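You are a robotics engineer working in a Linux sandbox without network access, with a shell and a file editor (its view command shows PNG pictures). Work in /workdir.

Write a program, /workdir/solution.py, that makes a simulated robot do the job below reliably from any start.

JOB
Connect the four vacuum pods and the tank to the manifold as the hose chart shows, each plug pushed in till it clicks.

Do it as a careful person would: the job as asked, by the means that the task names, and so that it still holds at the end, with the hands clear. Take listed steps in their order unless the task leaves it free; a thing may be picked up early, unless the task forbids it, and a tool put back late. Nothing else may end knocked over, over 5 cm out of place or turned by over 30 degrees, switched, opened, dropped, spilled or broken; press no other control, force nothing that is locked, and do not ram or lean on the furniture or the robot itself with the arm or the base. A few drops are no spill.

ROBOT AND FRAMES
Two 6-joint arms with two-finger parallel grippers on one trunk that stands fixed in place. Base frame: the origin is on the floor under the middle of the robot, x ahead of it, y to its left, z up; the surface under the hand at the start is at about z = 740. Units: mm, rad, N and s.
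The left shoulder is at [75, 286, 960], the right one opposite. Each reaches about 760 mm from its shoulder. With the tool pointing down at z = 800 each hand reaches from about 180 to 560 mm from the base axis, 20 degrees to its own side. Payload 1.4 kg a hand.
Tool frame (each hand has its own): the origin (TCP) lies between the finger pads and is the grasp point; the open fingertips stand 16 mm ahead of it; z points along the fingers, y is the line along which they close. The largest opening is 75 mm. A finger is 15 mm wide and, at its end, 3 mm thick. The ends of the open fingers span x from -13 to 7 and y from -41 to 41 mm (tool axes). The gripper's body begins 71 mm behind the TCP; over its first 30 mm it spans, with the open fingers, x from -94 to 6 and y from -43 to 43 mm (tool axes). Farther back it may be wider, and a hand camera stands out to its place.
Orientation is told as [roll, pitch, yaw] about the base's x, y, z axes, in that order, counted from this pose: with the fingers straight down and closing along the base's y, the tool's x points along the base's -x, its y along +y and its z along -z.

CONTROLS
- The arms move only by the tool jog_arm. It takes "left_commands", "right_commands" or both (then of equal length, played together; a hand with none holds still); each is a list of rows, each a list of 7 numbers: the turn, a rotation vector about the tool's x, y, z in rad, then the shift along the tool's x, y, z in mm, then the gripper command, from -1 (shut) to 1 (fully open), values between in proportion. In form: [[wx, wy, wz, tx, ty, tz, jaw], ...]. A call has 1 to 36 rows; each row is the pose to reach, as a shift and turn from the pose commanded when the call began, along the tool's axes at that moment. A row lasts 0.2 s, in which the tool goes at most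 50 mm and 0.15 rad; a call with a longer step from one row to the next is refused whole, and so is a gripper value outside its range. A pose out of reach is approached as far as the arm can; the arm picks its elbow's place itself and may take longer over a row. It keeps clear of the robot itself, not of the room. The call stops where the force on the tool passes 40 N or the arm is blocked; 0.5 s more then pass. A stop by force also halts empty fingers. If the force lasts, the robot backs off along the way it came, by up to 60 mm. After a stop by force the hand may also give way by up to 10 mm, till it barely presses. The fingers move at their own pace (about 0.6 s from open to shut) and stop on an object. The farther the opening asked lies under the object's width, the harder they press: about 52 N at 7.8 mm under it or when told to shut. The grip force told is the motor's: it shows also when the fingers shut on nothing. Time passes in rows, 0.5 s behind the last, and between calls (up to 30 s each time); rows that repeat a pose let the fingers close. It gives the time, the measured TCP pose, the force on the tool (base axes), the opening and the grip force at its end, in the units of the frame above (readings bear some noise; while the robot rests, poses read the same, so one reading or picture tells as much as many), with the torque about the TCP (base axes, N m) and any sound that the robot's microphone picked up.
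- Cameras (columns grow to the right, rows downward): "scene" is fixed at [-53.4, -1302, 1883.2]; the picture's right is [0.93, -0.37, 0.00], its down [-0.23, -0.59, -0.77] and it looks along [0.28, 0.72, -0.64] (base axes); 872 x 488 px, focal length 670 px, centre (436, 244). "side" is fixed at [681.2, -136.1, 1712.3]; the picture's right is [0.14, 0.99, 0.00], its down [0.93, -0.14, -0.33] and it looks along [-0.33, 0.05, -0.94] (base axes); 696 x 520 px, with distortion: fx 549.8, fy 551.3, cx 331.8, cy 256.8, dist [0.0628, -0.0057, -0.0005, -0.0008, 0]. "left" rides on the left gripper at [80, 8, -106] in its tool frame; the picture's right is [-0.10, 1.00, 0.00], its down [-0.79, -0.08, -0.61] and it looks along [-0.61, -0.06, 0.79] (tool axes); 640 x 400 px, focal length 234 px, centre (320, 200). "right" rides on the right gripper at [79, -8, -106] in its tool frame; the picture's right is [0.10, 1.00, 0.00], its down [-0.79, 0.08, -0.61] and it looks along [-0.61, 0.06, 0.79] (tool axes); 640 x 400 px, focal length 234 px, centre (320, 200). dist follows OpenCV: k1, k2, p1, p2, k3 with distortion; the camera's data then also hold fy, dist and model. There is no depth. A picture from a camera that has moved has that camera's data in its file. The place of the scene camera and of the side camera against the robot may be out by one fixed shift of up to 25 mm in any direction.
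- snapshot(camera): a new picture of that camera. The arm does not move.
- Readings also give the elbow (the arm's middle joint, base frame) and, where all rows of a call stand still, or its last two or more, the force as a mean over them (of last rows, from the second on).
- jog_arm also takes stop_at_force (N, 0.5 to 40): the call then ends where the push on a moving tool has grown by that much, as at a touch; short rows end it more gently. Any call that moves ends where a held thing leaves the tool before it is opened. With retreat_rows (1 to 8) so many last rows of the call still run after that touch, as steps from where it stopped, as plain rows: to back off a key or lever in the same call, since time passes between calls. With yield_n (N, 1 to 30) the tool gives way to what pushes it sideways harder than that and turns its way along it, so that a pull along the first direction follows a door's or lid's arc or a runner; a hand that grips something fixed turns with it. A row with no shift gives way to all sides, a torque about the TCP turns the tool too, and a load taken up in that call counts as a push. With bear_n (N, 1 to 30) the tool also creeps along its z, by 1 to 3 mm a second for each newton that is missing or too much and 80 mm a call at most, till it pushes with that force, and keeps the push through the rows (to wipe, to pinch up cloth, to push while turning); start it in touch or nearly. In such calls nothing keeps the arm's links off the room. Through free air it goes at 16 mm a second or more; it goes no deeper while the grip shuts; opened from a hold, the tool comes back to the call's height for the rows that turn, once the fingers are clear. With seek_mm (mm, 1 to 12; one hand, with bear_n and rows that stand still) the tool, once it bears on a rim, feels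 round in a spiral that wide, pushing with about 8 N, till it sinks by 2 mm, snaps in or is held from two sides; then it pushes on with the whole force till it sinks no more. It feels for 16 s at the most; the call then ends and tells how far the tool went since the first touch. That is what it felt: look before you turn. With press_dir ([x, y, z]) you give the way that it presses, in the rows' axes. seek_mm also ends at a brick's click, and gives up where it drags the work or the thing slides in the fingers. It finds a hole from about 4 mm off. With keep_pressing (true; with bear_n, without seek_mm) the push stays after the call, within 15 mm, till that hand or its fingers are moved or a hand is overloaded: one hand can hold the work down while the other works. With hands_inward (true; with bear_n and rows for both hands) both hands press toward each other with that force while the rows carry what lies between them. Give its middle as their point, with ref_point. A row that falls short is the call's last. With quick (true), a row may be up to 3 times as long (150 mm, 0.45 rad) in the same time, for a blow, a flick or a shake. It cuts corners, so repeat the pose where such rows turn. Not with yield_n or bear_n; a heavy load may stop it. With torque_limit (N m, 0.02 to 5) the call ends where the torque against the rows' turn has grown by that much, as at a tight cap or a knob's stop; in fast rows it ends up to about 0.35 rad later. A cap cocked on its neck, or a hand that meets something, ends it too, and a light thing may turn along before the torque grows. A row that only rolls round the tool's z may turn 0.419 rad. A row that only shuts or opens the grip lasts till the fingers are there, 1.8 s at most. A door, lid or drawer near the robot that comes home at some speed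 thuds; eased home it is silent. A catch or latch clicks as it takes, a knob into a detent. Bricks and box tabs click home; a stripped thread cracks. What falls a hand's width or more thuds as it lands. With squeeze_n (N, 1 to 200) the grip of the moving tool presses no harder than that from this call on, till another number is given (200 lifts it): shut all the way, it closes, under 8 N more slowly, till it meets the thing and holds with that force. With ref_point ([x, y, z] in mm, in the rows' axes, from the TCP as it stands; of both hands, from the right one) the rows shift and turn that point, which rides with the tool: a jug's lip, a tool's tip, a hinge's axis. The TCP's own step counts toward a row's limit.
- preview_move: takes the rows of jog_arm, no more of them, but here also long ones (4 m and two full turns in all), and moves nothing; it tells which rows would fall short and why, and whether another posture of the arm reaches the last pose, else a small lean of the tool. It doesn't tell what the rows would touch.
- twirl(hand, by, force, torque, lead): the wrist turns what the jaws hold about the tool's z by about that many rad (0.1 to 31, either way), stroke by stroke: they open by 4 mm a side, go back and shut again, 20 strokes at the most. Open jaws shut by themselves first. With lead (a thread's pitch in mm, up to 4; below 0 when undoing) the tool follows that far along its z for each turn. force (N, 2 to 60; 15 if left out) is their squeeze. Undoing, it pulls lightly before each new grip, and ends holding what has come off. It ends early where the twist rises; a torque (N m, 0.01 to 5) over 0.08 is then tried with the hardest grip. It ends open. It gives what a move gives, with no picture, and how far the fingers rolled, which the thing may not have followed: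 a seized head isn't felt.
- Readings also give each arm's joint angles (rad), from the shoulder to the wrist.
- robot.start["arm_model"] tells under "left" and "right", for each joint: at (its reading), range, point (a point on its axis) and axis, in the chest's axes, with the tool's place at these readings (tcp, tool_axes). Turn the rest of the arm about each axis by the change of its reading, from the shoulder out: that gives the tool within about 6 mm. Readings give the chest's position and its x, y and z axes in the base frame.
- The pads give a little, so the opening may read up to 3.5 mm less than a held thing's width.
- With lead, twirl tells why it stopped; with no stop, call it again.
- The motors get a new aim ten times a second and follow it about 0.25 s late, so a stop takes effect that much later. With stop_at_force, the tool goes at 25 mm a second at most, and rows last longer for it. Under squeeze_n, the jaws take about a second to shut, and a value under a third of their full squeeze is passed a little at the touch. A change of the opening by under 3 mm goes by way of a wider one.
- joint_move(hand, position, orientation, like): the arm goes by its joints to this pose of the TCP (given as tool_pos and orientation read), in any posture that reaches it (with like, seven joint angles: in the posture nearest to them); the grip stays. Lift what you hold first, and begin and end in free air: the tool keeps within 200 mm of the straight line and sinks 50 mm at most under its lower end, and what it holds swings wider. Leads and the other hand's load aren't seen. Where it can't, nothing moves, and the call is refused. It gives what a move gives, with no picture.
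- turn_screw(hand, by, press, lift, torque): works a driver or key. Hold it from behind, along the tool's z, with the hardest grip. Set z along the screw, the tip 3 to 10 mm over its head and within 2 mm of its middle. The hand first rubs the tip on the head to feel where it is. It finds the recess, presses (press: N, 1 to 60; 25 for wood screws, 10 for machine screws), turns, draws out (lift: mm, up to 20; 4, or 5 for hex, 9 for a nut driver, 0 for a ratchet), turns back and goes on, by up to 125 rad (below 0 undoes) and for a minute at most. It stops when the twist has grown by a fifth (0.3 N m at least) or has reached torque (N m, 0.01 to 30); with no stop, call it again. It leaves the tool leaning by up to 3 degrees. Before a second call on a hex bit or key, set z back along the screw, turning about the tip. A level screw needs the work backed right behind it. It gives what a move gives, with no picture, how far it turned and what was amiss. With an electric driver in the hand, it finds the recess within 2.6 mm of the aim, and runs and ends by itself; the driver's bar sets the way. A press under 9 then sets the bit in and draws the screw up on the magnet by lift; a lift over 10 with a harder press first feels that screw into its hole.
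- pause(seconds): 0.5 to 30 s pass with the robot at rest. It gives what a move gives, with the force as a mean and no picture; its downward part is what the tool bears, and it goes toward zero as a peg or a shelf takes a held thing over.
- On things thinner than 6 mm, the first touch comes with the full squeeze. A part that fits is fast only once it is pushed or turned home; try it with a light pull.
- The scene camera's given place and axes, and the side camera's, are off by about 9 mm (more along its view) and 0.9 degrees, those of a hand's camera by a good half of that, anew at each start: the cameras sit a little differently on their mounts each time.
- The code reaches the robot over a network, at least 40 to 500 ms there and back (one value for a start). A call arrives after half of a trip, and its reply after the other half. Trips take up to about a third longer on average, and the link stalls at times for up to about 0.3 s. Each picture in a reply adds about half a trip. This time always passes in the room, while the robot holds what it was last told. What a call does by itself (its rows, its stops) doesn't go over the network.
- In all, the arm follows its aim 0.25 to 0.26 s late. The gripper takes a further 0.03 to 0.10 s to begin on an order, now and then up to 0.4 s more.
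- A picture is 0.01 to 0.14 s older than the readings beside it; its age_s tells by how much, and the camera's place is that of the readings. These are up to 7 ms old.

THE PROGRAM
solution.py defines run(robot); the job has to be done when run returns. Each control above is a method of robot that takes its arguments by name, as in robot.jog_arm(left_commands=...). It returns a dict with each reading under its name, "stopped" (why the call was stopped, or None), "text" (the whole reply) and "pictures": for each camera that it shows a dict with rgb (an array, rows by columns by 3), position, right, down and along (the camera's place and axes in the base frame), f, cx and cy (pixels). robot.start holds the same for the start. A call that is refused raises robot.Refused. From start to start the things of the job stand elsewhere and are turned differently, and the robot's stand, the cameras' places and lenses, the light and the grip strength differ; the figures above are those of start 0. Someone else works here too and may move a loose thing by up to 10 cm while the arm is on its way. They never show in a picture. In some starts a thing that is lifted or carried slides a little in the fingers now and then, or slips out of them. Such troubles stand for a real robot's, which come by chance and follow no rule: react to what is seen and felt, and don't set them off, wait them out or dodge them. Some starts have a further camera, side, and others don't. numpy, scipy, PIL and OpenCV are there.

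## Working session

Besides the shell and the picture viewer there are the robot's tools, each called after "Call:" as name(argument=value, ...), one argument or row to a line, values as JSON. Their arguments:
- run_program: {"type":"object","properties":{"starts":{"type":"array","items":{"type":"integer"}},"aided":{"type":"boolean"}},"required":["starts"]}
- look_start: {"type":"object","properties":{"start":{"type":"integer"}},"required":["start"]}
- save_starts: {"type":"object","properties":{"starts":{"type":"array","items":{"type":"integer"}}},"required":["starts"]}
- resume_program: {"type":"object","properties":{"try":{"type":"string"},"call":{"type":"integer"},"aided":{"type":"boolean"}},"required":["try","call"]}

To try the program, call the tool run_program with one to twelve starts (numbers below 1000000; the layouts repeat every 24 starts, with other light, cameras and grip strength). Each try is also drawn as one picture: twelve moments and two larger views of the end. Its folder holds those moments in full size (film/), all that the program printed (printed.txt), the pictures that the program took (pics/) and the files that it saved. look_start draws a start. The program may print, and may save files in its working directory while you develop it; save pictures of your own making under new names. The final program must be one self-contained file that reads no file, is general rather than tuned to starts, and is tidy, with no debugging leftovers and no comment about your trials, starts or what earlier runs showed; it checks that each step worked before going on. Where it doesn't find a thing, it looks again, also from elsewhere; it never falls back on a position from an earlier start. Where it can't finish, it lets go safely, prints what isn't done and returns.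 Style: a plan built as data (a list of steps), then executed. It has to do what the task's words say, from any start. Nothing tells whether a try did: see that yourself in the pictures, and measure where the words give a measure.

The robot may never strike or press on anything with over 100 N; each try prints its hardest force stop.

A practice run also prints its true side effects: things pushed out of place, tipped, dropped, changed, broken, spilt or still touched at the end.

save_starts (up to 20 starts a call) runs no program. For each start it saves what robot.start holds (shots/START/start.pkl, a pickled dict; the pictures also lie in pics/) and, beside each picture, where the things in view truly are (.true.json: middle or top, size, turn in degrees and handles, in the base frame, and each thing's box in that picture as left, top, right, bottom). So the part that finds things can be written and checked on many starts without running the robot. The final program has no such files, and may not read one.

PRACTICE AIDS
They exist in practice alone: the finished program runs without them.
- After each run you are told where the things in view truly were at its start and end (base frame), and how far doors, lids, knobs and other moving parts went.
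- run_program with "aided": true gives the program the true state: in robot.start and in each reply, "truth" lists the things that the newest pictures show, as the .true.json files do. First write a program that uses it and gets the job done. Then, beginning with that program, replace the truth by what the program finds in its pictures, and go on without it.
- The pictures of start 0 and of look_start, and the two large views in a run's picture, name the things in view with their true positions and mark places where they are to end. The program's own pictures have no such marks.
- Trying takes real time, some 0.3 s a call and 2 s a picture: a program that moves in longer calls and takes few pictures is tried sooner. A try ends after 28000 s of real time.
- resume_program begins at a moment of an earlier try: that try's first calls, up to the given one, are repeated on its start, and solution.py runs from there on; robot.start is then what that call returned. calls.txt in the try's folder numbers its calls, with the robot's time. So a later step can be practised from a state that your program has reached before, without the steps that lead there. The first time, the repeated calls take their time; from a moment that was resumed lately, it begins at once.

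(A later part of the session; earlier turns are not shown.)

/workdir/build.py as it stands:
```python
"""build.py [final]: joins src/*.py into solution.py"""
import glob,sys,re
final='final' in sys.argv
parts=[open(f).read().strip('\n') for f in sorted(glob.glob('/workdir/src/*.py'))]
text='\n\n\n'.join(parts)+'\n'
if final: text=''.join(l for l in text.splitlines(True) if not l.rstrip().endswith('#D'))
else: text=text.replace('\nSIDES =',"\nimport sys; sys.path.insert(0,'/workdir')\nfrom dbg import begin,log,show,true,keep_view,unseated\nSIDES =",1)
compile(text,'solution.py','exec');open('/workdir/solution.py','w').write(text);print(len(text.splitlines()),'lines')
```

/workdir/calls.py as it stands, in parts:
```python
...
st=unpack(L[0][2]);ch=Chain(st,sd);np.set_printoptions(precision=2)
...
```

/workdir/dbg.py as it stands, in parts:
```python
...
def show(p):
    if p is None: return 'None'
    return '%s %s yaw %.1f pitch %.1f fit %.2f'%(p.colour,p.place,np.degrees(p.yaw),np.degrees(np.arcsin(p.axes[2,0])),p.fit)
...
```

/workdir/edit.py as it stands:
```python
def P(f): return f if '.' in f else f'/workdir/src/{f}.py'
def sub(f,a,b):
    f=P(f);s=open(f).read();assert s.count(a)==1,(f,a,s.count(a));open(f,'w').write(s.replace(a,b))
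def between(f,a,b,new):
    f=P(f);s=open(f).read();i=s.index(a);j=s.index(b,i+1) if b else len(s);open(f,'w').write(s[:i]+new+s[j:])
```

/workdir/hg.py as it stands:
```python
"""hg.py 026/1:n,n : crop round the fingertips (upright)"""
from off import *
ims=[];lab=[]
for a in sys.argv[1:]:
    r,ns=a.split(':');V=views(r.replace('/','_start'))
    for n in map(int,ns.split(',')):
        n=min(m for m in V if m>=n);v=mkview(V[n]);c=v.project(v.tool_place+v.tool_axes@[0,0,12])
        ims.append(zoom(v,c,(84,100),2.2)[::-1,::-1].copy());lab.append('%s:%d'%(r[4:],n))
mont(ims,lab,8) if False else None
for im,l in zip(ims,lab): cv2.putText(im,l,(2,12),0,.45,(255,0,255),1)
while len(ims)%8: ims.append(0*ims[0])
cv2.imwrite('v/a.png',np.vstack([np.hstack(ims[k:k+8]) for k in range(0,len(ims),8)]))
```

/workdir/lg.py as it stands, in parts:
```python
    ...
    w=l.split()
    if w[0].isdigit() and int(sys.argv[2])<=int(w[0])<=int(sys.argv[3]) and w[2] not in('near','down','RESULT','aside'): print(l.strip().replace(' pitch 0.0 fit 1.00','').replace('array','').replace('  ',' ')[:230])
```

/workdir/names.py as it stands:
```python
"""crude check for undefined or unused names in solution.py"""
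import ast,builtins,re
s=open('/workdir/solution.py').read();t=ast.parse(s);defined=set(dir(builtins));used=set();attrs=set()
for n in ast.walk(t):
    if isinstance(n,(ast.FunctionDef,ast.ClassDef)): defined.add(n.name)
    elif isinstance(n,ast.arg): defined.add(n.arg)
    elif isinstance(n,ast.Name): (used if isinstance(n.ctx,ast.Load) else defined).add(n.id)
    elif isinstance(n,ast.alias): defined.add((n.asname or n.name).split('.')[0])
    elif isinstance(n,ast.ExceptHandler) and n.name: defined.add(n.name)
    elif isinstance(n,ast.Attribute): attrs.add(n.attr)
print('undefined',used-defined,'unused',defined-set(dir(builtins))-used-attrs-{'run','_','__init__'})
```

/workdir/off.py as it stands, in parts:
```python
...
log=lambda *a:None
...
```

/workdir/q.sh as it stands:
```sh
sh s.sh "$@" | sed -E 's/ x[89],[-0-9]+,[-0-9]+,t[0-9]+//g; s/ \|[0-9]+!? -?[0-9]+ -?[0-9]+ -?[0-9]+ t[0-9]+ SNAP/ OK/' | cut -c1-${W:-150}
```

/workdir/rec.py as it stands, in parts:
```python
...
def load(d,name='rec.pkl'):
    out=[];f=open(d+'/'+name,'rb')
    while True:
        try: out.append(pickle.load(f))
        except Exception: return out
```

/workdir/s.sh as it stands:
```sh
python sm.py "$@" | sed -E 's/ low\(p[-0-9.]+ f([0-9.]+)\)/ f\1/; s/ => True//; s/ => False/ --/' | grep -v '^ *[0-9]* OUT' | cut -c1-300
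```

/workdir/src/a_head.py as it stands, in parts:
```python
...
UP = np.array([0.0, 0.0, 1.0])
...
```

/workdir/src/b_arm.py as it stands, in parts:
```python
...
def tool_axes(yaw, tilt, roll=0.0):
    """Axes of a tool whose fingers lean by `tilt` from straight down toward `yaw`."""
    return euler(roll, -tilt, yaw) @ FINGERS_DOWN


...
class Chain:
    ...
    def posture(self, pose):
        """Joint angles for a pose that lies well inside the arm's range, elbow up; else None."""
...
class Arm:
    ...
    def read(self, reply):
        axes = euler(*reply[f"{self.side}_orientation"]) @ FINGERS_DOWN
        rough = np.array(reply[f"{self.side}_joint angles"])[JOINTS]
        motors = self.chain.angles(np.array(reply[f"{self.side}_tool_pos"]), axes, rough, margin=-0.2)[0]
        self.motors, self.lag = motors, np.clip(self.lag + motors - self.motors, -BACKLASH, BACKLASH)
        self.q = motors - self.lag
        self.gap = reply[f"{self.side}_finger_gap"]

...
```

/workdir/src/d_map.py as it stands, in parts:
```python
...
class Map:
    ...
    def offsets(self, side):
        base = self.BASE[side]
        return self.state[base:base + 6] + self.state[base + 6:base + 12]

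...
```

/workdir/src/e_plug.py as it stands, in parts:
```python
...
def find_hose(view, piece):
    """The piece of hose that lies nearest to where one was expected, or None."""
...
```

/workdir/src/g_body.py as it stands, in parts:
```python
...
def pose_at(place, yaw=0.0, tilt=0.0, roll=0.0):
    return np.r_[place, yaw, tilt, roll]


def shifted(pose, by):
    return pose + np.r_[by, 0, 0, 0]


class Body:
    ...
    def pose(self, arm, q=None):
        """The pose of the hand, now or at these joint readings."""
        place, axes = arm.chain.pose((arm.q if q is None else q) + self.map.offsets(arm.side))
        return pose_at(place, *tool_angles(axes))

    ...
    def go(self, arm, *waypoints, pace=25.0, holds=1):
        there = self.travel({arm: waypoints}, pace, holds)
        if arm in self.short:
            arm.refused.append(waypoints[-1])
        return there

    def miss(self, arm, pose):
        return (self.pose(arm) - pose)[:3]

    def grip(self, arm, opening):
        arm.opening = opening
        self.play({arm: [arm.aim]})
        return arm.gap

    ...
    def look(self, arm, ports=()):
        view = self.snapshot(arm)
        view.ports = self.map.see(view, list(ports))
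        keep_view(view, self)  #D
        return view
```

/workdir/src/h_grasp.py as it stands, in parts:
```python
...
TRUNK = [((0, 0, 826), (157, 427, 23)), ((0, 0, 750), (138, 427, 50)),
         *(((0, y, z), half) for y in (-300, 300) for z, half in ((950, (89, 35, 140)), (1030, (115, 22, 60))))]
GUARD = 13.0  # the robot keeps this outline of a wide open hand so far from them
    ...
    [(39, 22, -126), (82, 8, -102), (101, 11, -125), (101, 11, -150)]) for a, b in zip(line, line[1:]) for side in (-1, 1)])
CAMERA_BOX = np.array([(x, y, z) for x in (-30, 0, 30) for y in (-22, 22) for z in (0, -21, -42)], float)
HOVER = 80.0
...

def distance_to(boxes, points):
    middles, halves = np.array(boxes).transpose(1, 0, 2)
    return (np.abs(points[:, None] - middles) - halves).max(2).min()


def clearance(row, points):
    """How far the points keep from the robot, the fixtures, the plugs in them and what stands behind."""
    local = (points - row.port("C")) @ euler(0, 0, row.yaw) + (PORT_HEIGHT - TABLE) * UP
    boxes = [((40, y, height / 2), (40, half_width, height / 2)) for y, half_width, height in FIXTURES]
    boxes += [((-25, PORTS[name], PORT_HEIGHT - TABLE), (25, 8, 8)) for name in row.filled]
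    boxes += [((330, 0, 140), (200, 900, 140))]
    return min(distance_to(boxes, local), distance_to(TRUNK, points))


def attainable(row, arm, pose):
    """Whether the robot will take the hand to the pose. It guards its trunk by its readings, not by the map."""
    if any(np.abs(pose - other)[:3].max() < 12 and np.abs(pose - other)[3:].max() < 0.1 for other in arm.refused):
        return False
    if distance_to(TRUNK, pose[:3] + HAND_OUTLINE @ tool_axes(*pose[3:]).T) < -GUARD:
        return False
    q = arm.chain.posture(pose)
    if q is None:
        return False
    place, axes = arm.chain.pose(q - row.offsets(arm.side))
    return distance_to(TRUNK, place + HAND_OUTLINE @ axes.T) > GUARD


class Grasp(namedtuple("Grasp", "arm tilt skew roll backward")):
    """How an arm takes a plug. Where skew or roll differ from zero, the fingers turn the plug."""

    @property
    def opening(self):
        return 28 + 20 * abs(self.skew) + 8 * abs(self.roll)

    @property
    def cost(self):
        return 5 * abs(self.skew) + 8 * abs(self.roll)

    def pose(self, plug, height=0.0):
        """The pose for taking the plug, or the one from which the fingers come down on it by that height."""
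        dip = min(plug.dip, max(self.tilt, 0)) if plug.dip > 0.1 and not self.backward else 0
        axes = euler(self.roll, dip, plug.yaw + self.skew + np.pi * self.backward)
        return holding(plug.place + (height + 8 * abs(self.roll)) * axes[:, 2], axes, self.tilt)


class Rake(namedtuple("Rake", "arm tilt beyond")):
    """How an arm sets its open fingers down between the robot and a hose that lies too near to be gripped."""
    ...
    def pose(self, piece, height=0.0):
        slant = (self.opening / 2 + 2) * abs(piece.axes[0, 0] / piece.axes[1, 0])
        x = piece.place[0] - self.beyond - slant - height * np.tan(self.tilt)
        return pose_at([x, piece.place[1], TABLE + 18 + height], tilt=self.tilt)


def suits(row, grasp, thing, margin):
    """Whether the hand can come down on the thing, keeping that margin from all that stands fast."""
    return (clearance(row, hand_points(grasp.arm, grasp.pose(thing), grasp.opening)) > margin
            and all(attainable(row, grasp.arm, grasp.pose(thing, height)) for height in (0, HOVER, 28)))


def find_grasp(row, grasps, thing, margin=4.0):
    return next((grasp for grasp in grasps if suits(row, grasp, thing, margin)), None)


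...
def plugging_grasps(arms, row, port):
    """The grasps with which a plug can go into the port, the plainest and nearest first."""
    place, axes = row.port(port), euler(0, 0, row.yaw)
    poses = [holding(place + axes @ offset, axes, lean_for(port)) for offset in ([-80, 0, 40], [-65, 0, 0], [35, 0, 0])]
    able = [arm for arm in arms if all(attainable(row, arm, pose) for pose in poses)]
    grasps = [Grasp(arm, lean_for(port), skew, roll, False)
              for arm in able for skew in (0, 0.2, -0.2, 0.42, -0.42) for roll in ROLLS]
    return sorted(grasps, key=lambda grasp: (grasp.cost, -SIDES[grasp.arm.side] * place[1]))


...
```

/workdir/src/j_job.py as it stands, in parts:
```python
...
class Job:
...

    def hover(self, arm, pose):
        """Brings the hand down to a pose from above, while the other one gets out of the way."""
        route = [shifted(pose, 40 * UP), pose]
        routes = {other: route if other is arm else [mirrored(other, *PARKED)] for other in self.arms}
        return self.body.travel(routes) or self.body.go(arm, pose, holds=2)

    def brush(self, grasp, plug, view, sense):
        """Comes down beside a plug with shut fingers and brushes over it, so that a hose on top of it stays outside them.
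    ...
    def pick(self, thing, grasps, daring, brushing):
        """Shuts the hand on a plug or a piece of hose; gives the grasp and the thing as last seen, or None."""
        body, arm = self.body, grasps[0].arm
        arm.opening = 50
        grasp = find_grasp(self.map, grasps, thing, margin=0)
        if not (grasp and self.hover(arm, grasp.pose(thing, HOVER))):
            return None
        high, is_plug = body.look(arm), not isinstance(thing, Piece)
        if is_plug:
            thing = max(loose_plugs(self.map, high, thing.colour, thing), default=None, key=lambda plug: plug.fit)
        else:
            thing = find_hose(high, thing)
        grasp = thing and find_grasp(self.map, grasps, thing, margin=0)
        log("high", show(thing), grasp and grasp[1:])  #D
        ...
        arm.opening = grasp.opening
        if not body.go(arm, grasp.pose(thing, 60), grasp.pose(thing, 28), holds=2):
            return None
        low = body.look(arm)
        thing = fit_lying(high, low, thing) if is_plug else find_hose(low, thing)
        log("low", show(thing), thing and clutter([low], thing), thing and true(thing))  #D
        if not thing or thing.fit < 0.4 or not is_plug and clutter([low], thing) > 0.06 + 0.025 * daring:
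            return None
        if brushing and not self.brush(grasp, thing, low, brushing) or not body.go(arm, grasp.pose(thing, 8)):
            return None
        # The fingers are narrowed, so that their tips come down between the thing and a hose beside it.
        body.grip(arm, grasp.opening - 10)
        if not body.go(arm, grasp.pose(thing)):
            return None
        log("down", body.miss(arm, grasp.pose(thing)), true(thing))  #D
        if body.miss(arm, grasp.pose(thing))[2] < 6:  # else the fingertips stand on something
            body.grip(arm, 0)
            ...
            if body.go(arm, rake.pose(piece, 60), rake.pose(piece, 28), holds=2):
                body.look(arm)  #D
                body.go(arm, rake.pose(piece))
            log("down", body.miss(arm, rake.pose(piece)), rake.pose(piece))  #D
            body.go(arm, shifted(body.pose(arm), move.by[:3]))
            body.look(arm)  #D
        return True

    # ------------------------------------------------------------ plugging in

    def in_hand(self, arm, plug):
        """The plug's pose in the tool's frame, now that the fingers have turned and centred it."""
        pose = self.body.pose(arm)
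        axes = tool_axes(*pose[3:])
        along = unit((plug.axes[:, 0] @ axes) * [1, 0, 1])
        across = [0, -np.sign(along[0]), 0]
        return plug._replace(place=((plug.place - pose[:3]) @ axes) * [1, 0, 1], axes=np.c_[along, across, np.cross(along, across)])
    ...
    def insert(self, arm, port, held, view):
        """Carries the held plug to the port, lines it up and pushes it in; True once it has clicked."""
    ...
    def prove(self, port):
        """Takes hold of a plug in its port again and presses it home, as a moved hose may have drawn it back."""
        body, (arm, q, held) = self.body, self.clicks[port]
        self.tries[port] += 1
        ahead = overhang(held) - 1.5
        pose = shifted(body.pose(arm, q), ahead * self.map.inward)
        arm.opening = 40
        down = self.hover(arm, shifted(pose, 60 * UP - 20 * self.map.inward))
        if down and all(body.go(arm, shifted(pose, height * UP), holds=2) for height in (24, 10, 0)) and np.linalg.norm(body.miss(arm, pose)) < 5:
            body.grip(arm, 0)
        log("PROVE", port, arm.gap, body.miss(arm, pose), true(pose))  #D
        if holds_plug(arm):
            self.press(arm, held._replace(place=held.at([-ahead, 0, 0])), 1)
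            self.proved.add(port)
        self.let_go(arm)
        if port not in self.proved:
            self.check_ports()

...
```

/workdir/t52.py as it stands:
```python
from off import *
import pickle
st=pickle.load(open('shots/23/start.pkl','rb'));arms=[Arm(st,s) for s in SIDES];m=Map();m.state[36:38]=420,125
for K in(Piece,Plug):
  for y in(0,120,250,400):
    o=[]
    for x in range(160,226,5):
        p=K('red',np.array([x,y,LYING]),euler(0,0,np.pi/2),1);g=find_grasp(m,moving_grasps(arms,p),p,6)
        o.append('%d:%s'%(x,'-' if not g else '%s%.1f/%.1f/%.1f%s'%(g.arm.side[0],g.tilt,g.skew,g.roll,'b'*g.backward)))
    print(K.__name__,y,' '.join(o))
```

```bash
cd /workdir && export OMP_NUM_THREADS=1 && cat > /tmp/e3.py <<'EOF'
import sys; sys.path.insert(0,'/workdir')
from edit import *
between('h_grasp','GUARD = ','CAMERA_BOX','''GUARD = 12.0  # the robot keeps the hand's outline so far from them
''')
sub('h_grasp','''def distance_to(''','''def hand_outline(opening):
    """Points, in the tool's frame, along those edges of the hand that come nearest to the trunk."""
    finger = np.array([(4, 0.5, 16), (5, 6.5, -16), (4, 18.5, -42), (4, 22.5, -62), (-90, 23.5, -64), (-52, 19.5, -43), (4, 0.5, 16)])
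    palm, camera = [(6, 43, -71), (-94, 43, -71)], [(39, 22, -126), (82, 8, -102), (101, 11, -125)]
    points = np.vstack([np.linspace(line[:-1], line[1:], 5).reshape(-1, 3) for line in (finger + [0, opening / 2, 0], palm, camera)])
    return np.vstack([points, points * [1, -1, 1]])


def distance_to(''')
sub('h_grasp','keep from the robot, the fixtures,','keep from the fixtures,')
sub('h_grasp','return min(distance_to(boxes, local), distance_to(TRUNK, points))','return distance_to(boxes, local)')
between('h_grasp','def attainable','class Grasp','''def attainable(row, arm, pose, opening):
    """Whether the robot will take the hand to the pose. It guards its trunk by its readings, not by the map."""
    edges = hand_outline(opening)
    if any(np.abs(pose - other)[:3].max() < 12 and np.abs(pose - other)[3:].max() < 0.1 for other in arm.refused):
        return False
    q = arm.chain.posture(pose) if distance_to(TRUNK, pose[:3] + edges @ tool_axes(*pose[3:]).T) > 2 else None
    if q is None:
        return False
    place, axes = arm.chain.pose(q - row.offsets(arm.side))
    return distance_to(TRUNK, place + edges @ axes.T) > GUARD


''')
sub('h_grasp','attainable(row, grasp.arm, grasp.pose(thing, height))','attainable(row, grasp.arm, grasp.pose(thing, height), grasp.opening)')
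sub('h_grasp','all(attainable(row, arm, pose) for pose in poses)','all(arm.chain.posture(pose) is not None for pose in poses)')
sub('h_grasp','TABLE + 18 + height','TABLE + 20 + height')
sub('j_job','''    def hover(self, arm, pose):
        """Brings the hand down to a pose from above, while the other one gets out of the way."""
''','''    def hover(self, arm, pose, opening):
        """Brings the hand down to a pose from above, while the other one gets out of the way."""
        self.body.grip(arm, opening)
''')
sub('j_job','''        arm.opening = 50
        grasp = find''','''        grasp = find''')
sub('j_job','self.hover(arm, grasp.pose(thing, HOVER))','self.hover(arm, grasp.pose(thing, HOVER), grasp.opening)')
sub('j_job','''        arm.opening = 40
        down = self.hover(arm, shifted(pose, 60 * UP - 20 * self.map.inward))''','''        down = self.hover(arm, shifted(pose, 60 * UP - 20 * self.map.inward), 40)''')
between('j_job','''        arm.opening = 50
        piece =''','''    # ------------------------------------------------------------ plugging in''','''        above = self.hover(arm, move.grasps[0].pose(move.thing, HOVER + 30), Rake.opening)
        piece = above and find_hose(body.look(arm), move.thing)
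        rake = piece and find_grasp(self.map, move.grasps, piece, margin=0)
        log("high", show(piece or None), rake and rake[1:])  #D
        if rake:
            if body.go(arm, rake.pose(piece, 60), rake.pose(piece, 28), holds=2):
                body.go(arm, rake.pose(piece))
            log("down", body.miss(arm, rake.pose(piece)), rake.pose(piece))  #D
            body.go(arm, pose_at(body.pose(arm)[:3] + move.by[:3] - 3 * UP))
            body.look(arm)  #D
        return True

''')
EOF
python /tmp/e3.py && python build.py && python names.py && python t52.py && python t9.py 030/47:256,364 030/3:247,288 030/27:290 032/3:174,234 032/49:117,303 032/71:153; for k in 62 38 65 53 52; do sh q.sh 032_start$k ; done
```

```text
1734 lines
undefined set() unused set()
Piece 0 160:- 165:- 170:- 175:- 180:- 185:- 190:r0.1/0.0/0.3 195:r0.1/0.0/0.3 200:r0.1/0.0/0.3 205:r0.1/0.0/0.3 210:r0.1/0.0/0.3 215:r0.1/0.0/0.0 220:r0.1/0.0/0.0 225:r0.1/0.0/0.0
Piece 120 160:- 165:- 170:- 175:- 180:- 185:- 190:r0.1/0.0/0.3 195:r0.1/0.0/0.3 200:r0.1/0.0/0.3 205:r0.1/0.0/0.3 210:r0.1/0.0/0.3 215:r0.1/0.0/0.0 220:r0.1/0.0/0.0 225:r0.1/0.0/0.0
Piece 250 160:- 165:- 170:- 175:- 180:- 185:- 190:l0.1/0.0/0.3 195:l0.1/0.0/0.3 200:l0.1/0.0/0.3 205:l0.1/0.0/0.3 210:l0.1/0.0/0.3 215:l0.1/0.0/0.0 220:l0.1/0.0/0.0 225:l0.1/0.0/0.0
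Piece 400 160:- 165:- 170:- 175:- 180:- 185:- 190:l0.1/0.0/0.3 195:l0.1/0.0/0.3 200:l0.1/0.0/0.3 205:l0.1/0.0/0.3 210:l0.1/0.0/0.3 215:l0.1/0.0/0.0 220:l0.1/0.0/0.0 225:l0.1/0.0/0.0
Plug 0 160:- 165:- 170:- 175:- 180:- 185:- 190:r0.1/0.0/0.3 195:r0.1/0.0/0.3 200:r0.1/0.0/0.3 205:r0.1/0.0/0.3 210:r0.1/0.0/0.3 215:r0.1/0.0/0.0 220:r0.1/0.0/0.0 225:r0.1/0.0/0.0
Plug 120 160:- 165:- 170:- 175:- 180:- 185:- 190:r0.1/0.0/0.3 195:r0.1/0.0/0.3 200:r0.1/0.0/0.3 205:r0.1/0.0/0.3 210:r0.1/0.0/0.3 215:r0.1/0.0/0.0 220:r0.1/0.0/0.0 225:r0.1/0.0/0.0
Plug 250 160:- 165:- 170:- 175:- 180:- 185:- 190:l0.1/0.0/0.3 195:l0.1/0.0/0.3 200:l0.1/0.0/0.3 205:l0.1/0.0/0.3 210:l0.1/0.0/0.3 215:l0.1/0.0/0.0 220:l0.1/0.0/0.0 225:l0.1/0.0/0.0
Plug 400 160:- 165:- 170:- 175:- 180:- 185:- 190:l0.1/0.0/0.3 195:l0.1/0.0/0.3 200:l0.1/0.0/0.3 205:l0.1/0.0/0.3 210:l0.1/0.0/0.3 215:l0.1/0.0/0.0 220:l0.1/0.0/0.0 225:l0.1/0.0/0.0
030/47 256 6 views 2.2s
   black IN (188 136 90 f0.71) 6.0r | direct 0.4s
   yellow POD 1 (168 318 90 f0.77) None | 7.5 rakePiece (172 257) l t-0.3 (13,) by 92 0 0 0.6s
030/47 364 6 views 2.1s
   black IN (182 50 84 f0.64) None | 13.4 rakePiece (177 5) r t-0.3 (13,) by 78 0 0 0.7s
   yellow POD 1 (168 319 95 f0.77) None | 7.1 rakePiece (171 274) l t-0.3 (13,) by 92 0 0 0.7s
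030/3 247 6 views 1.2s
   yellow POD 1 (184 111 93 f0.69) None | 7.1 rakePiece (185 66) l t-0.3 (13,) by 76 0 0 0.6s
030/3 288 2 views 0.8s
   yellow B (191 -65 -89 f0.81) 3.4l | direct 0.3s
030/27 290 2 views 1.8s
   red POD 3 (339 -448 -73 f0.77) 20.0r | direct 0.2s
   black IN (285 88 89 f0.76) 0.0r | direct 0.0s
   yellow POD 1 (181 115 95 f0.78) None | 7.1 rakePiece (183 70) l t-0.3 (13,) by 79 0 0 0.5s
032/3 174 2 views 1.2s
   black TANK (345 -106 -84 f0.80) None | 6.4 shiftPlug (345 -106) r t0.1b (0, 0, True) by -7 -241 -4 1.1s
   yellow POD 1 None None | 13.1 shiftPiece (188 71) r t0.1b (0, 0.3, True) by 91 -61 0 0.4s
032/3 234 2 views 1.2s
   black TANK (337 -47 -80 f0.81) None | 7.4 shiftPlug (337 -47) r t0.1b (0, 0, True) by -6 -305 -7 1.2s
   yellow POD 1 (190 115 95 f0.77) None | 6.5 shiftPlug (190 115) r t0.5 (0, 0.3, False) by 146 44 -35 0.9s
032/49 117 2 views 1.6s
   blue POD 2 (309 229 95 f0.75) 2.1l | direct 0.2s
   black TANK (352 -152 -64 f0.77) 3.3r | direct 0.0s
   yellow POD 1 (203 165 86 f0.77) None | 5.3 shiftPlug (203 165) r t0.1 (0, 0.3, False) by 89 -5 -26 0.8s
032/49 303 2 views 1.7s
   blue POD 2 (296 225 124 f0.77) None | 7.1 shiftPlug (296 225) r t0.5 (0, -0.3, False) by 58 -32 -55 1.6s
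   black TANK (336 -258 -84 f0.81) 1.0r | direct 0.1s
   yellow POD 1 (204 168 90 f0.78) None | 6.4 shiftPlug (204 168) r t0.5 (0, 0.3, False) by 149 32 -35 1.0s
032/71 153 4 views 2.3s
   green POD 4 (324 -88 -84 f0.65) None | 11.1 shiftPiece (333 -30) r t0.1b (0, 0, True) by 11 -84 14 5.5s
   black TANK (241 -85 -75 f0.81) None | 5.7 shiftPlug (241 -85) r t0.1b (0, 0, True) by 66 -137 5 1.4s
   yellow POD 1 (214 320 84 f0.76) 5.7l | direct 0.5s
== 032_start62
33@47 green POD 4 R f0.78 g14.2 off0.95 OK
63@92 green C L f0.73 g14.3 off0.35 OK
87@126 black TANK R high:None --
93@136 black TANK R f0.73 g13.6 off0.34 OK
120@173 black IN R f0.68 g13.8 off-2.5 OK
144@207 red A L f0.83 g14.3 off-0.4 |158! -3 1 -1 t92 x6,0,-1,t92 SNAP
172@247 red POD 3 R f0.66 g16.6 low(p0.7 f0.85) BRUSH g0.20 --
200@287 red POD 3 R f0.48 g13.8 off-0.1 SNARED low(p0.1 f0.50) BRUSH g13.9 off-0.6 OK
243@341 blue POD 2 L f0.80 g13.9 off-1.7 OK
267@374 blue D L f0.47 STOPF g4.80 low(p-0.4 f0.51) BRUSH g0.20 --
295@410 blue D L f0.50 g4.50 low(p-0.0 f0.49) BRUSH g0.00 --
323@447 blue D L f0.45 g14.2 off1.58 OK
347@484 yellow POD 1 L LAY high:None --
353@497 yellow POD 1 L LAY high:None --
359@510 yellow POD 1 R Piece LAY f0.87 g4.80 --
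374@536 yellow POD 1 L MISS f0.87 g14.1 off0.23 OK MISS
398@569 yellow B L f0.79 g14.0 off2.07 OK
 [P1 13 8] MISS [P2 13 8] MISS [A 13 8] MISS [C 14 8] [D 14 8] MISS [IN 13 8] [P3 14 7] [P4 14 9] [TANK 14 9] STOPF 494 728 END [] 26
== 032_start38
33@55 green POD 4 R f0.86 g14.4 off1.04 OK
63@106 green C L f0.85 g14.1 off-0.1 OK
87@146 black TANK R f0.79 g14.3 off-1.3 |101! 1 0 -2 t90 STOPF x1,0,-2,t89 SNAP
115@189 black IN R f0.63 g18.1 MISS low(p1.8 f0.65) BRUSH g13.7 off-2.0 OK
153@244 red A L f0.88 g14.1 off1.86 OK
177@281 red POD 3 R f0.89 g14.0 off-0.4 OK
201@318 blue POD 2 L f0.83 g14.0 off-0.4 OK
225@355 blue D L f0.43 g0.00 --
238@376 blue D L f0.53 g13.8 off-5.1 RE-2.1 OK
266@419 yellow POD 1 L f0.92 g14.3 off0.54 OK
290@458 yellow B L f0.82 g14.7 off1.19 |304! -1 -1 2 t97 x4,0,-2,t96 x5,0,-2,t95 SNAP
 [P1 13 8] [P2 14 9] [A 14 8] [C 14 8] [D 14 8] [IN 13 8] [P3 14 8] [P4 14 9] [TANK 13 9] 388 646 END [] 20
== 032_start65
24@42 green POD 4 R f0.87 g14.2 off-1.3 OK
51@83 green C R f0.81 g13.8 off-0.7 OK
75@117 red POD 3 R f0.82 g14.0 off-0.5 OK
99@153 red A L f0.93 g14.4 off-1.4 OK
123@187 blue POD 2 L f0.91 g14.1 off-0.5 OK
150@226 blue D R f0.54 g15.3 off-4.1 THUD STOPF MISS --
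168@252 blue D R f0.42 g13.6 off2.05 SNARED low(p-0.3 f0.31) --
191@281 blue D R Piece LAY f0.85 --
203@298 blue D R f0.35 --
215@319 yellow POD 1 L f0.82 g13.6 off-3.6 MISS OK
242@357 blue D R f0.44 g14.2 off0.61 SNARED low(p-1.9 f0.35) --
261@387 yellow B L f0.82 g13.9 off-5.7 RE-0.8 OK
292@430 blue D L f0.29 --
304@450 black TANK R f0.85 g14.1 off0.10 OK
328@487 black IN R f0.45 THUD g6.10 low(p-4.2 f0.54) BRUSH g0.00 --
359@530 black IN R f0.49 STOPr g0.20 --
378@559 black IN R f0.66 g13.9 off0.85 SNARED low(p-3.6 f0.61) BRUSH g0.00 --
410@604 blue D R Piece LAY f0.83 g7.90 --
426@633 blue D R Piece LAY f0.61 --
438@652 black IN R Piece LAY f0.83 g5.10 --
456@680 black IN R f0.75 g13.8 off4.79 RE3.16 OK
487@724 blue D L Piece LAY f0.84 g4.30 --
505@749 blue D R f0.81 g13.9 off-0.4 OK
 [P1 13 9] [P2 14 8] [A 14 8] [B 13 8] [C 14 9] [IN 14 8] [P3 14 8] [P4 13 9] [TANK 14 8] 601 913 END [] 32
== 032_start53
24@38 green POD 4 R f0.90 g14.1 off-2.3 OK
51@80 green C L f0.89 g14.2 off-2.6 OK
78@121 yellow POD 1 L f0.81 g22.3 MISS low(p-3.5 f0.85) BRUSH g26.0 MISS low(p1.5 f0.90) BRUSH g21.7 MISS --
118@177 blue POD 2 L f0.79 g14.0 off0.85 OK
145@219 blue D L f0.50 g22.2 low(p1.7 f0.64) BRUSH g14.0 off-3.9 OK
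183@275 yellow POD 1 R LAY f0.93 g14.0 off-1.7 --
199@308 yellow POD 1 L f0.89 g14.2 off0.94 OK
223@342 yellow B L f0.86 g14.1 off-0.2 SNARED low(p2.1 f0.85) BRUSH g0.00 --
255@386 yellow B R f0.75 g14.1 off-0.7 SNARED low(p0.5 f0.74) BRUSH g14.1 off1.45 MISS OK
295@445 black TANK R LAY f0.80 g14.0 off-15. --
311@472 black TANK R f0.78 g14.1 off-0.7 OK
335@507 black IN R f0.74 g14.2 off9.85 RE-4.3 OK MISS
363@545 red POD 3 R f0.86 g14.1 off-4.8 RE-0.5 OK
394@588 red A L f0.86 g14.0 off-1.7 OK
 [P1 14 8] [P2 13 8] [C 14 8] [D 13 8] [B 13 8] [IN 14 8] [P3 14 9] [P4 14 8] [TANK 14 8] 490 754 END [] 23
== 032_start52
27@37 green POD 4 R f0.72 g14.1 off-1.3 OK
54@76 green C R f0.83 g14.4 off1.41 OK
81@115 red A R f0.86 g14.2 off-0.3 OK
108@155 red POD 3 R f0.82 g14.0 off6.53 RE9.45 --
129@182 red POD 3 R f0.87 g13.8 off-9.3 SNARED low(p0.9 f0.89) BRUSH g14.1 off3.53 OK
172@238 blue POD 2 L f0.75 g14.4 off-0.7 OK
196@272 blue D R f0.76 g13.9 off-1.9 OK
220@306 black TANK R f0.71 g14.4 off-1.2 OK
244@342 black IN R f0.66 g14.0 off1.17 |258 -1 -1 -4 t90 x-1,-1,-7,t89 x-1,0,-7,t89 OK
280@396 yellow POD 1 R LAY f0.95 g14.1 off-7.7 --
302@423 yellow POD 1 L f0.94 g22.1 MISS low(p-2.5 f0.88) BRUSH g0.00 --
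335@463 yellow POD 1 L f0.85 g23.0 MISS low(p-3.3 f0.88) BRUSH g0.00 --
368@504 yellow B R f0.93 g14.3 off2.14 OK
392@541 yellow POD 1 L LAY f0.98 g14.2 off-7.9 --
411@565 yellow POD 1 L f0.89 g14.2 off-0.1 OK
 [P2 14 8] [A 14 8] [B 14 9] [C 14 8] [D 14 8] [IN 13 9] [P3 14 9] [P4 14 8] [TANK 13 8] 507 725 END [] 24
```

```bash
cd /workdir && raw(){ awk -v a=$2 -v b=$3 '$1>=a && $1<=b' runs/${1/\//_start}/log.txt | sed -E 's/array//g; s/  +/ /g; s/ pitch 0.0 fit 1.00//' | cut -c1-230; }; raw 032/53 78 90; raw 032/52 302 316; raw 032/65 150 166; raw 032/65 328 340; raw 032/65 359 372; raw 032/62 418 440 | head -8; raw 032/62 484 494; grep -c THUD /dev/null; grep -l thud runs/02[468]*/log.txt runs/03*/log.txt | wc -l
```

```text
78 121 seen yellow (392 33 85 0.64) (391 -470 -100 0.76); blue (382 351 91 0.76) (374 -161 -109 0.66); black (432 362 71 0.80) (322 -146 -105 0.75); red (375 205 105 0.67) (370 -302 -85 0.81) 
78 121 option POD 1 2.10 6 Plug None
78 121 MOVE yellow POD 1 left Plug yellow [392.0 33.0 747.4] yaw 84.6 pitch 0.0 fit 0.64 2.10
80 128 high yellow [402.0 42.0 747.4] yaw 70.8 pitch 0.0 fit 0.66 (0.6108652381980153, -0.2, 0, False)
82 130 low yellow [402.4 38.7 747.4] yaw 83.5 pitch 1.6 fit 0.81 0.17 TRUE 401 37 748 t90
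85 135 down [-1.3 3.6 8.4] TRUE 400 38 748 t90
85 135 gap 22.30
87 138 MISS [('left', ([394.3, 32.7, 880.0, 1.1, 0.6, 0.1]), ([ 12.2, -20.3, -16.6]))]
89 140 high yellow [398.0 41.0 747.4] yaw 75.4 pitch 0.0 fit 0.68 (0.6108652381980153, -0.42, 0, False)
302 423 seen yellow (346 -53 55 0.68) (221 -548 -89 0.81) 
302 423 option B 10.64 6 Plug None
302 423 option POD 1 1.00 8 Plug None
302 423 MOVE yellow POD 1 left Plug yellow [346.0 -53.0 747.4] yaw 55.4 pitch 0.0 fit 0.68 1.00
304 428 high yellow [356.0 -47.0 747.4] yaw 55.4 pitch 0.0 fit 0.76 (0.6108652381980153, -0.2, 0, False)
306 430 low yellow [353.7 -50.9 750.4] yaw 57.2 pitch -2.4 fit 0.94 0.03 TRUE 347 -55 748 t86
309 434 down [4.0 1.7 6.0] TRUE 345 -62 749 t89
309 434 gap 22.10
311 437 MISS [('left', ([347.1, -54.8, 880.0, 0.8, 0.6, -0.0]), ([ -4.4, -8.4, -11.3]))]
313 438 high yellow [344.0 -50.0 747.4] yaw 60.0 pitch 0.0 fit 0.80 (0.6108652381980153, -0.2, 0, False)
315 441 low yellow [340.3 -55.7 755.0] yaw 60.4 pitch -2.5 fit 0.88 0.02 TRUE 338 -58 749 t85
315 441 brush {-1: 0.038461538461538464, 1: 0.0} 1 [-16.6 14.5 0.0]
150 226 seen blue (362 -268 -60 0.67); yellow (316 20 69 0.72) (259 -495 -89 0.81); black (248 153 85 0.78) (289 -364 -75 0.79) 
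150 226 option D 6.00 0 Plug None
150 226 MOVE blue D right Plug blue [ 362.0 -268.0 747.4] yaw -60.0 pitch 0.0 fit 0.67 6.00
152 231 high blue [ 361.0 -271.0 747.4] yaw -53.8 pitch 0.0 fit 0.68 (0.6108652381980153, 0, 0, False)
154 233 low blue [ 361.8 -271.3 746.3] yaw -55.9 pitch 2.5 fit 0.54 0.19 TRUE 371 -264 747 t90
157 237 down [ 5.0 -0.8 2.5] TRUE 373 -263 747 t90
158 240 gap 15.30
159 240 grip blue [ 1.0 -0.0 15.4] yaw 180.0 pitch 33.8 fit 0.54 -> blue [ 1.7 -0.1 15.8] yaw 180.0 pitch 36.1 fit 0.27 -4.12
160 242 HEARD thud
160 242 STOPPED stopped in row 4 (right hand): the force on the tool passed its limit at 40 N (the readings are from after the stop); the commanded pose is now the measured one [([ 358.6, -256.2, 808.2, -1.0, 0.6, 0.0])]
160 242 MISS [('right', ([ 376.5, -162.2, 819.3, -0.0, 0.6, 0.0]), ([-17.9, -94.0, -11.1]))]
162 244 RESULT D True False
165 247 seen blue (374 -264 -40 0.58); yellow (317 21 71 0.71) (260 -495 -89 0.80); black (250 151 86 0.81) (289 -363 -75 0.77) 
328 487 seen blue (333 -257 -65 0.59); black (316 -10 94 0.71) 
328 487 option IN 1.05 9 Plug None
328 487 MOVE black IN right Plug black [316.0 -10.0 747.4] yaw 93.8 pitch 0.0 fit 0.71 1.05
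330 493 high black [316.0 -7.0 747.4] yaw 104.6 pitch 0.0 fit 0.66 (0.6108652381980153, 0, 0, False)
332 495 low black [316.1 -13.9 751.8] yaw 95.5 pitch -0.9 fit 0.45 0.45 TRUE 316 -8 749 t86
335 500 down [-1.5 -0.8 1.7] TRUE 318 -3 748 t86
336 501 HEARD thud
336 501 gap 6.10
340 505 high black [320.0 2.0 747.4] yaw 104.6 pitch 0.0 fit 0.68 (0.6108652381980153, 0, 0, False)
359 530 seen blue ; black (304 -7 94 0.60) 
359 530 option IN 5.00 11 Plug None
359 530 MOVE black IN right Plug black [304.0 -7.0 747.4] yaw 93.8 pitch 0.0 fit 0.60 5.00
361 536 high black [306.0 -1.0 747.4] yaw 95.4 pitch 0.0 fit 0.64 (0.6108652381980153, 0, 0, False)
363 539 low black [305.9 -13.6 755.9] yaw 95.0 pitch -19.6 fit 0.49 0.39 TRUE 307 -6 748 t88
366 543 down [6.1 3.6 2.3] TRUE 315 -8 750 t90
367 545 STOPPED stopped in row 1 (right hand): the held thing left the tool; the commanded pose is now the measured one [([306.3, -20.2, 773.9, 1.6, 0.3, 0.0])]
367 545 gap 0.20
369 548 RESULT IN False False
372 552 seen blue ; black (316 -9 89 0.74) 
419 600 RESULT B True True
424 608 PROVE POD 1 13.70 [-0.7 -0.1 -0.6] REL 8 1 -1 t93
425 612 push [ 0.7 -0.4 0.1] REL 8 0 -1 t92
427 616 MISS [('left', ([426.4, 386.1, 880.0, -0.0, 0.7, 0.0]), ([17.3, 0.2, 4.7]))]
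432 624 PROVE POD 2 13.90 [-0.8 -0.6 -0.7] REL 8 0 0 t91
433 627 push [ 0.8 2.3 -0.4] REL 9 0 0 t90
435 631 MISS [('left', ([423.7, 281.4, 880.0, -0.1, 0.7, 0.0]), ([15.3, -3.7, 4.9]))]
440 639 PROVE A 13.90 [ 1.6 -0.7 0.8] REL 8 0 0 t91
488 721 PROVE TANK 14.20 [ 0.3 0.6 -0.1] REL 9 1 0 t91
489 722 STOPPED stopped in row 7 (right hand): the force on the tool passed its limit at 44 N (the readings are from after the stop); the commanded pose is now the measured one [([ 422.3, -330.8, 782.1, -0.1, 0.8, 0.0])]
489 722 push [ 1.3 -0.5 0.5] REL 9 0 0 t90
492 728 resync left [-21.1 -4.9 63.2 -68.5 -34.0 -37.6]
494 728 END [] 26 
0
3
```

```bash
cd /workdir && export OMP_NUM_THREADS=1 && cat calls.py; python calls.py 032_start53 left 79 88 | cut -c1-250; python calls.py 032_start52 left 303 312 | cut -c1-250; python - <<'EOF'
import pickle;st=pickle.load(open('/workdir/shots/0/start.pkl','rb'));print(st['arm_model']['left']['range'])
EOF
python hg.py 032/53:80,82,91,104 032/52:304,306,315,337
```

```text
import sys; sys.path.insert(0,'/workdir')
from off import *
L=load(rundir(sys.argv[1].replace('/','_start')));sd=sys.argv[2]
st=unpack(L[0][2]);ch=Chain(st,sd);np.set_printoptions(precision=2)
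f=lambda a,p=0:' '.join('%.*f'%(p,x) for x in a)
for i in range(int(sys.argv[3]),int(sys.argv[4])+1):
    n,k,r=L[i]
    if n!='jog_arm': continue
    rows=k.get(sd+'_commands')
    if not rows: continue
    ang=tool_angles(euler(*r[sd+'_orientation'])@FINGERS_DOWN)
    print(i,'n%d'%len(rows),'row',f(rows[-1][:3],2),f(rows[-1][3:6]),'| pos',f(r[sd+'_tool_pos']),'ang',f(ang,2),'| q',f(np.array(r[sd+'_joint angles'])[JOINTS],2),'| F',f(r[sd+'_contact_force']),'g%.1f'%r[sd+'_finger_gap'],r['stopped'] or '',[(a,b) for a,b in r.items() if 'reach' in a or a=='heard'] or '')
79 n14 row -0.33 -0.56 -1.02 -4 -346 130 | pos 390 28 834 ang 1.10 0.61 -0.00 | q 0.82 0.85 1.23 1.30 2.14 1.99 | F -1 0 3 g49.7  
81 n5 row 0.01 -0.00 0.02 17 -1 53 | pos 401 41 782 ang 1.10 0.60 -0.01 | q 0.78 0.90 1.35 1.08 2.15 1.94 | F -1 1 3 g31.6  
83 n4 row -0.15 0.01 -0.05 15 5 13 | pos 402 39 765 ang 1.16 0.63 0.05 | q 0.78 1.04 1.16 1.25 2.13 2.05 | F -3 3 7 g31.6  
84 n1 row 0.00 0.00 0.00 0 0 0 | pos 401 40 764 ang 1.16 0.63 0.06 | q 0.78 1.05 1.16 1.26 2.13 2.06 | F -4 5 5 g22.3  
85 n3 row -0.01 0.03 -0.01 10 -2 6 | pos 401 40 762 ang 1.16 0.63 0.07 | q 0.78 1.06 1.15 1.26 2.12 2.06 | F -3 2 16 g22.3  
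86 n1 row 0.00 0.00 0.00 0 0 0 | pos 397 41 762 ang 1.15 0.63 0.09 | q 0.78 1.06 1.15 1.27 2.11 2.05 | F -2 -1 16 g31.9  
87 n5 row 0.07 0.04 -0.04 -56 -12 -102 | pos 411 20 859 ang 1.21 0.55 0.01 | q 0.77 0.95 0.94 1.51 2.07 2.05 | F 6 -7 -1 g32.3  
88 n5 row 0.09 -0.07 0.12 7 14 30 | pos 399 33 836 ang 1.09 0.60 -0.01 | q 0.80 0.83 1.25 1.26 2.15 1.94 | F 0 0 3 g50.3  
303 n15 row -0.10 -0.80 -0.78 -73 -429 126 | pos 340 -60 830 ang 0.85 0.62 -0.04 | q 1.04 0.93 1.09 1.30 2.17 1.94 | F -2 5 1 g49.8  
305 n5 row -0.01 -0.00 -0.00 18 -1 49 | pos 351 -52 782 ang 0.87 0.63 -0.04 | q 1.01 1.00 1.17 1.15 2.18 1.93 | F -0 1 3 g31.6  
307 n3 row -0.01 0.02 -0.03 18 -1 9 | pos 352 -56 768 ang 0.89 0.64 -0.06 | q 1.02 1.04 1.15 1.14 2.19 1.96 | F -3 8 6 g31.7  
308 n1 row 0.00 0.00 0.00 0 0 0 | pos 352 -57 766 ang 0.89 0.64 -0.05 | q 1.02 1.05 1.13 1.14 2.19 1.96 | F -3 9 5 g22.3  
309 n2 row -0.01 0.02 0.01 9 5 7 | pos 352 -56 763 ang 0.90 0.66 -0.07 | q 1.03 1.05 1.16 1.12 2.21 1.97 | F 0 -4 13 g22.1  
310 n1 row 0.00 0.00 0.00 0 0 0 | pos 350 -53 763 ang 0.89 0.66 -0.05 | q 1.03 1.05 1.16 1.13 2.21 1.97 | F -3 3 13 g31.6  
311 n5 row -0.00 -0.00 0.00 -65 -5 -97 | pos 348 -61 864 ang 0.90 0.60 -0.04 | q 1.02 0.94 0.94 1.45 2.15 1.96 | F -0 0 -2 g32.0  
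312 n4 row 0.01 -0.03 -0.00 12 -1 31 | pos 348 -56 837 ang 0.89 0.62 -0.04 | q 1.02 0.95 1.03 1.35 2.16 1.96 | F -0 1 2 g50.0  
[[-2.58309, 3.01942], [-1.53589, 2.05949], [0.0, 0.0], [0.03491, 3.05433], [-1.53589, 1.53589], [0.03491, 3.10669], [-2.05949, 2.05949]]
```

View /workdir/v/a.png

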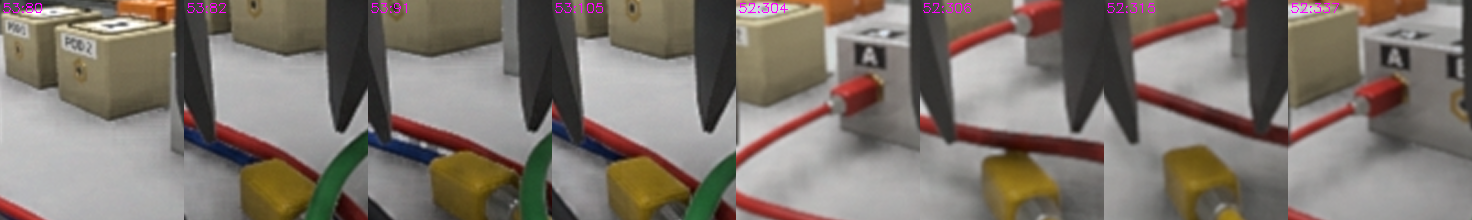

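```bash
cd /workdir && cat > t63.py <<'EOF'
import glob,re,numpy as np
R=[]
for f in sorted(glob.glob('runs/02[468]*/log.txt')+glob.glob('runs/030*/log.txt')):
    L=open(f).read().splitlines();kind=None
    for i,l in enumerate(L):
        w=l.split()
        if len(w)>2 and w[2]=='MOVE': kind=('Piece' if 'Piece' in l else 'lay' if ' TO ' in l else 'plug')
        if len(w)>2 and w[2]=='down':
            z=float(re.findall(r'-?[\d.]+',l[l.index('['):])[2]);o=[]
            for m in L[i+1:]:
                k=m.split()[2]
                if k=='gap': o.append('g'+m.split()[3])
                if k=='STOPPED' and 'force' in m: o.append('F'+re.search(r'at (\d+) N',m)[1])
                if k=='grip' and 'SNARED' in m: o.append('snared')
                if k=='high': o.append('again');break
                if k=='RESULT': o.append(m.split()[-1]);break
            R.append((z,kind,f[5:-8],w[0],o))
for r in sorted(R):
    if r[0]>4.4 and r[1]!='Piece': print(*r)
print(len(R))
EOF
python t63.py
```

```text
4.5 lay 026_start5 347 ['g19.90', 'False']
4.5 plug 028_start45 208 ['g13.90', 'False']
4.5 plug 030_start24 236 ['g14.00', 'True']
4.5 plug 030_start5 216 ['g13.70', 'True']
4.6 plug 026_start5 160 ['g13.60', 'True']
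4.8 lay 030_start17 172 ['g13.80', 'False']
4.8 plug 028_start38 433 ['g14.20', 'F40', 'False']
5.1 plug 026_start14 240 ['g0.20', 'False']
5.1 plug 028_start29 142 ['g13.60', 'True']
5.2 plug 024_start10 117 ['g13.90', 'True']
5.3 plug 024_start4 59 ['g13.90', 'False']
5.3 plug 024_start5 94 ['F40', 'g15.50', 'False']
5.3 plug 026_start5 91 ['g15.20', 'F40', 'F40', 'False']
5.4 lay 030_start38 274 ['g5.20', 'again']
5.4 plug 028_start45 109 ['g14.00', 'True']
5.5 plug 024_start17 391 ['g14.00', 'True']
5.9 plug 030_start14 542 ['g18.60', 'again']
6.0 plug 030_start1 160 ['g13.90', 'snared', 'again']
6.0 plug 030_start17 355 ['F63', 'g13.40', 'snared', 'again']
6.1 plug 030_start38 329 ['g14.00', 'snared', 'again']
6.3 plug 026_start11 135 ['g0.00', 'False']
6.5 plug 030_start27 80 ['F40', 'g10.00', 'again']
7.7 lay 026_start1 308 ['g0.20', 'False']
7.9 plug 030_start5 137 ['g13.90', 'True']
8.0 plug 028_start27 76 ['g0.00', 'False']
8.5 lay 024_start17 490 ['g14.30', 'False']
9.8 plug 030_start38 376 ['g0.00', 'False']
10.0 plug 026_start3 85 ['g0.00', 'False']
10.6 plug 028_start28 253 ['g13.50', 'False']
11.1 lay 026_start19 284 ['g0.10', 'False']
11.6 lay 026_start19 304 ['g0.00', 'False']
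722
```

```bash
cd /workdir && cat > /tmp/e4.py <<'EOF'
import sys; sys.path.insert(0,'/workdir')
from edit import *
sub('j_job','''        if brushing and not self.brush(''','''        grasp = find_grasp(self.map, [grasp, *grasps], thing, margin=0) or grasp
        arm.opening = grasp.opening
        if brushing and not self.brush(''')
EOF
python /tmp/e4.py && python build.py && python names.py && cp -r src old/src_033
```

```text
1736 lines
undefined set() unused set()
```

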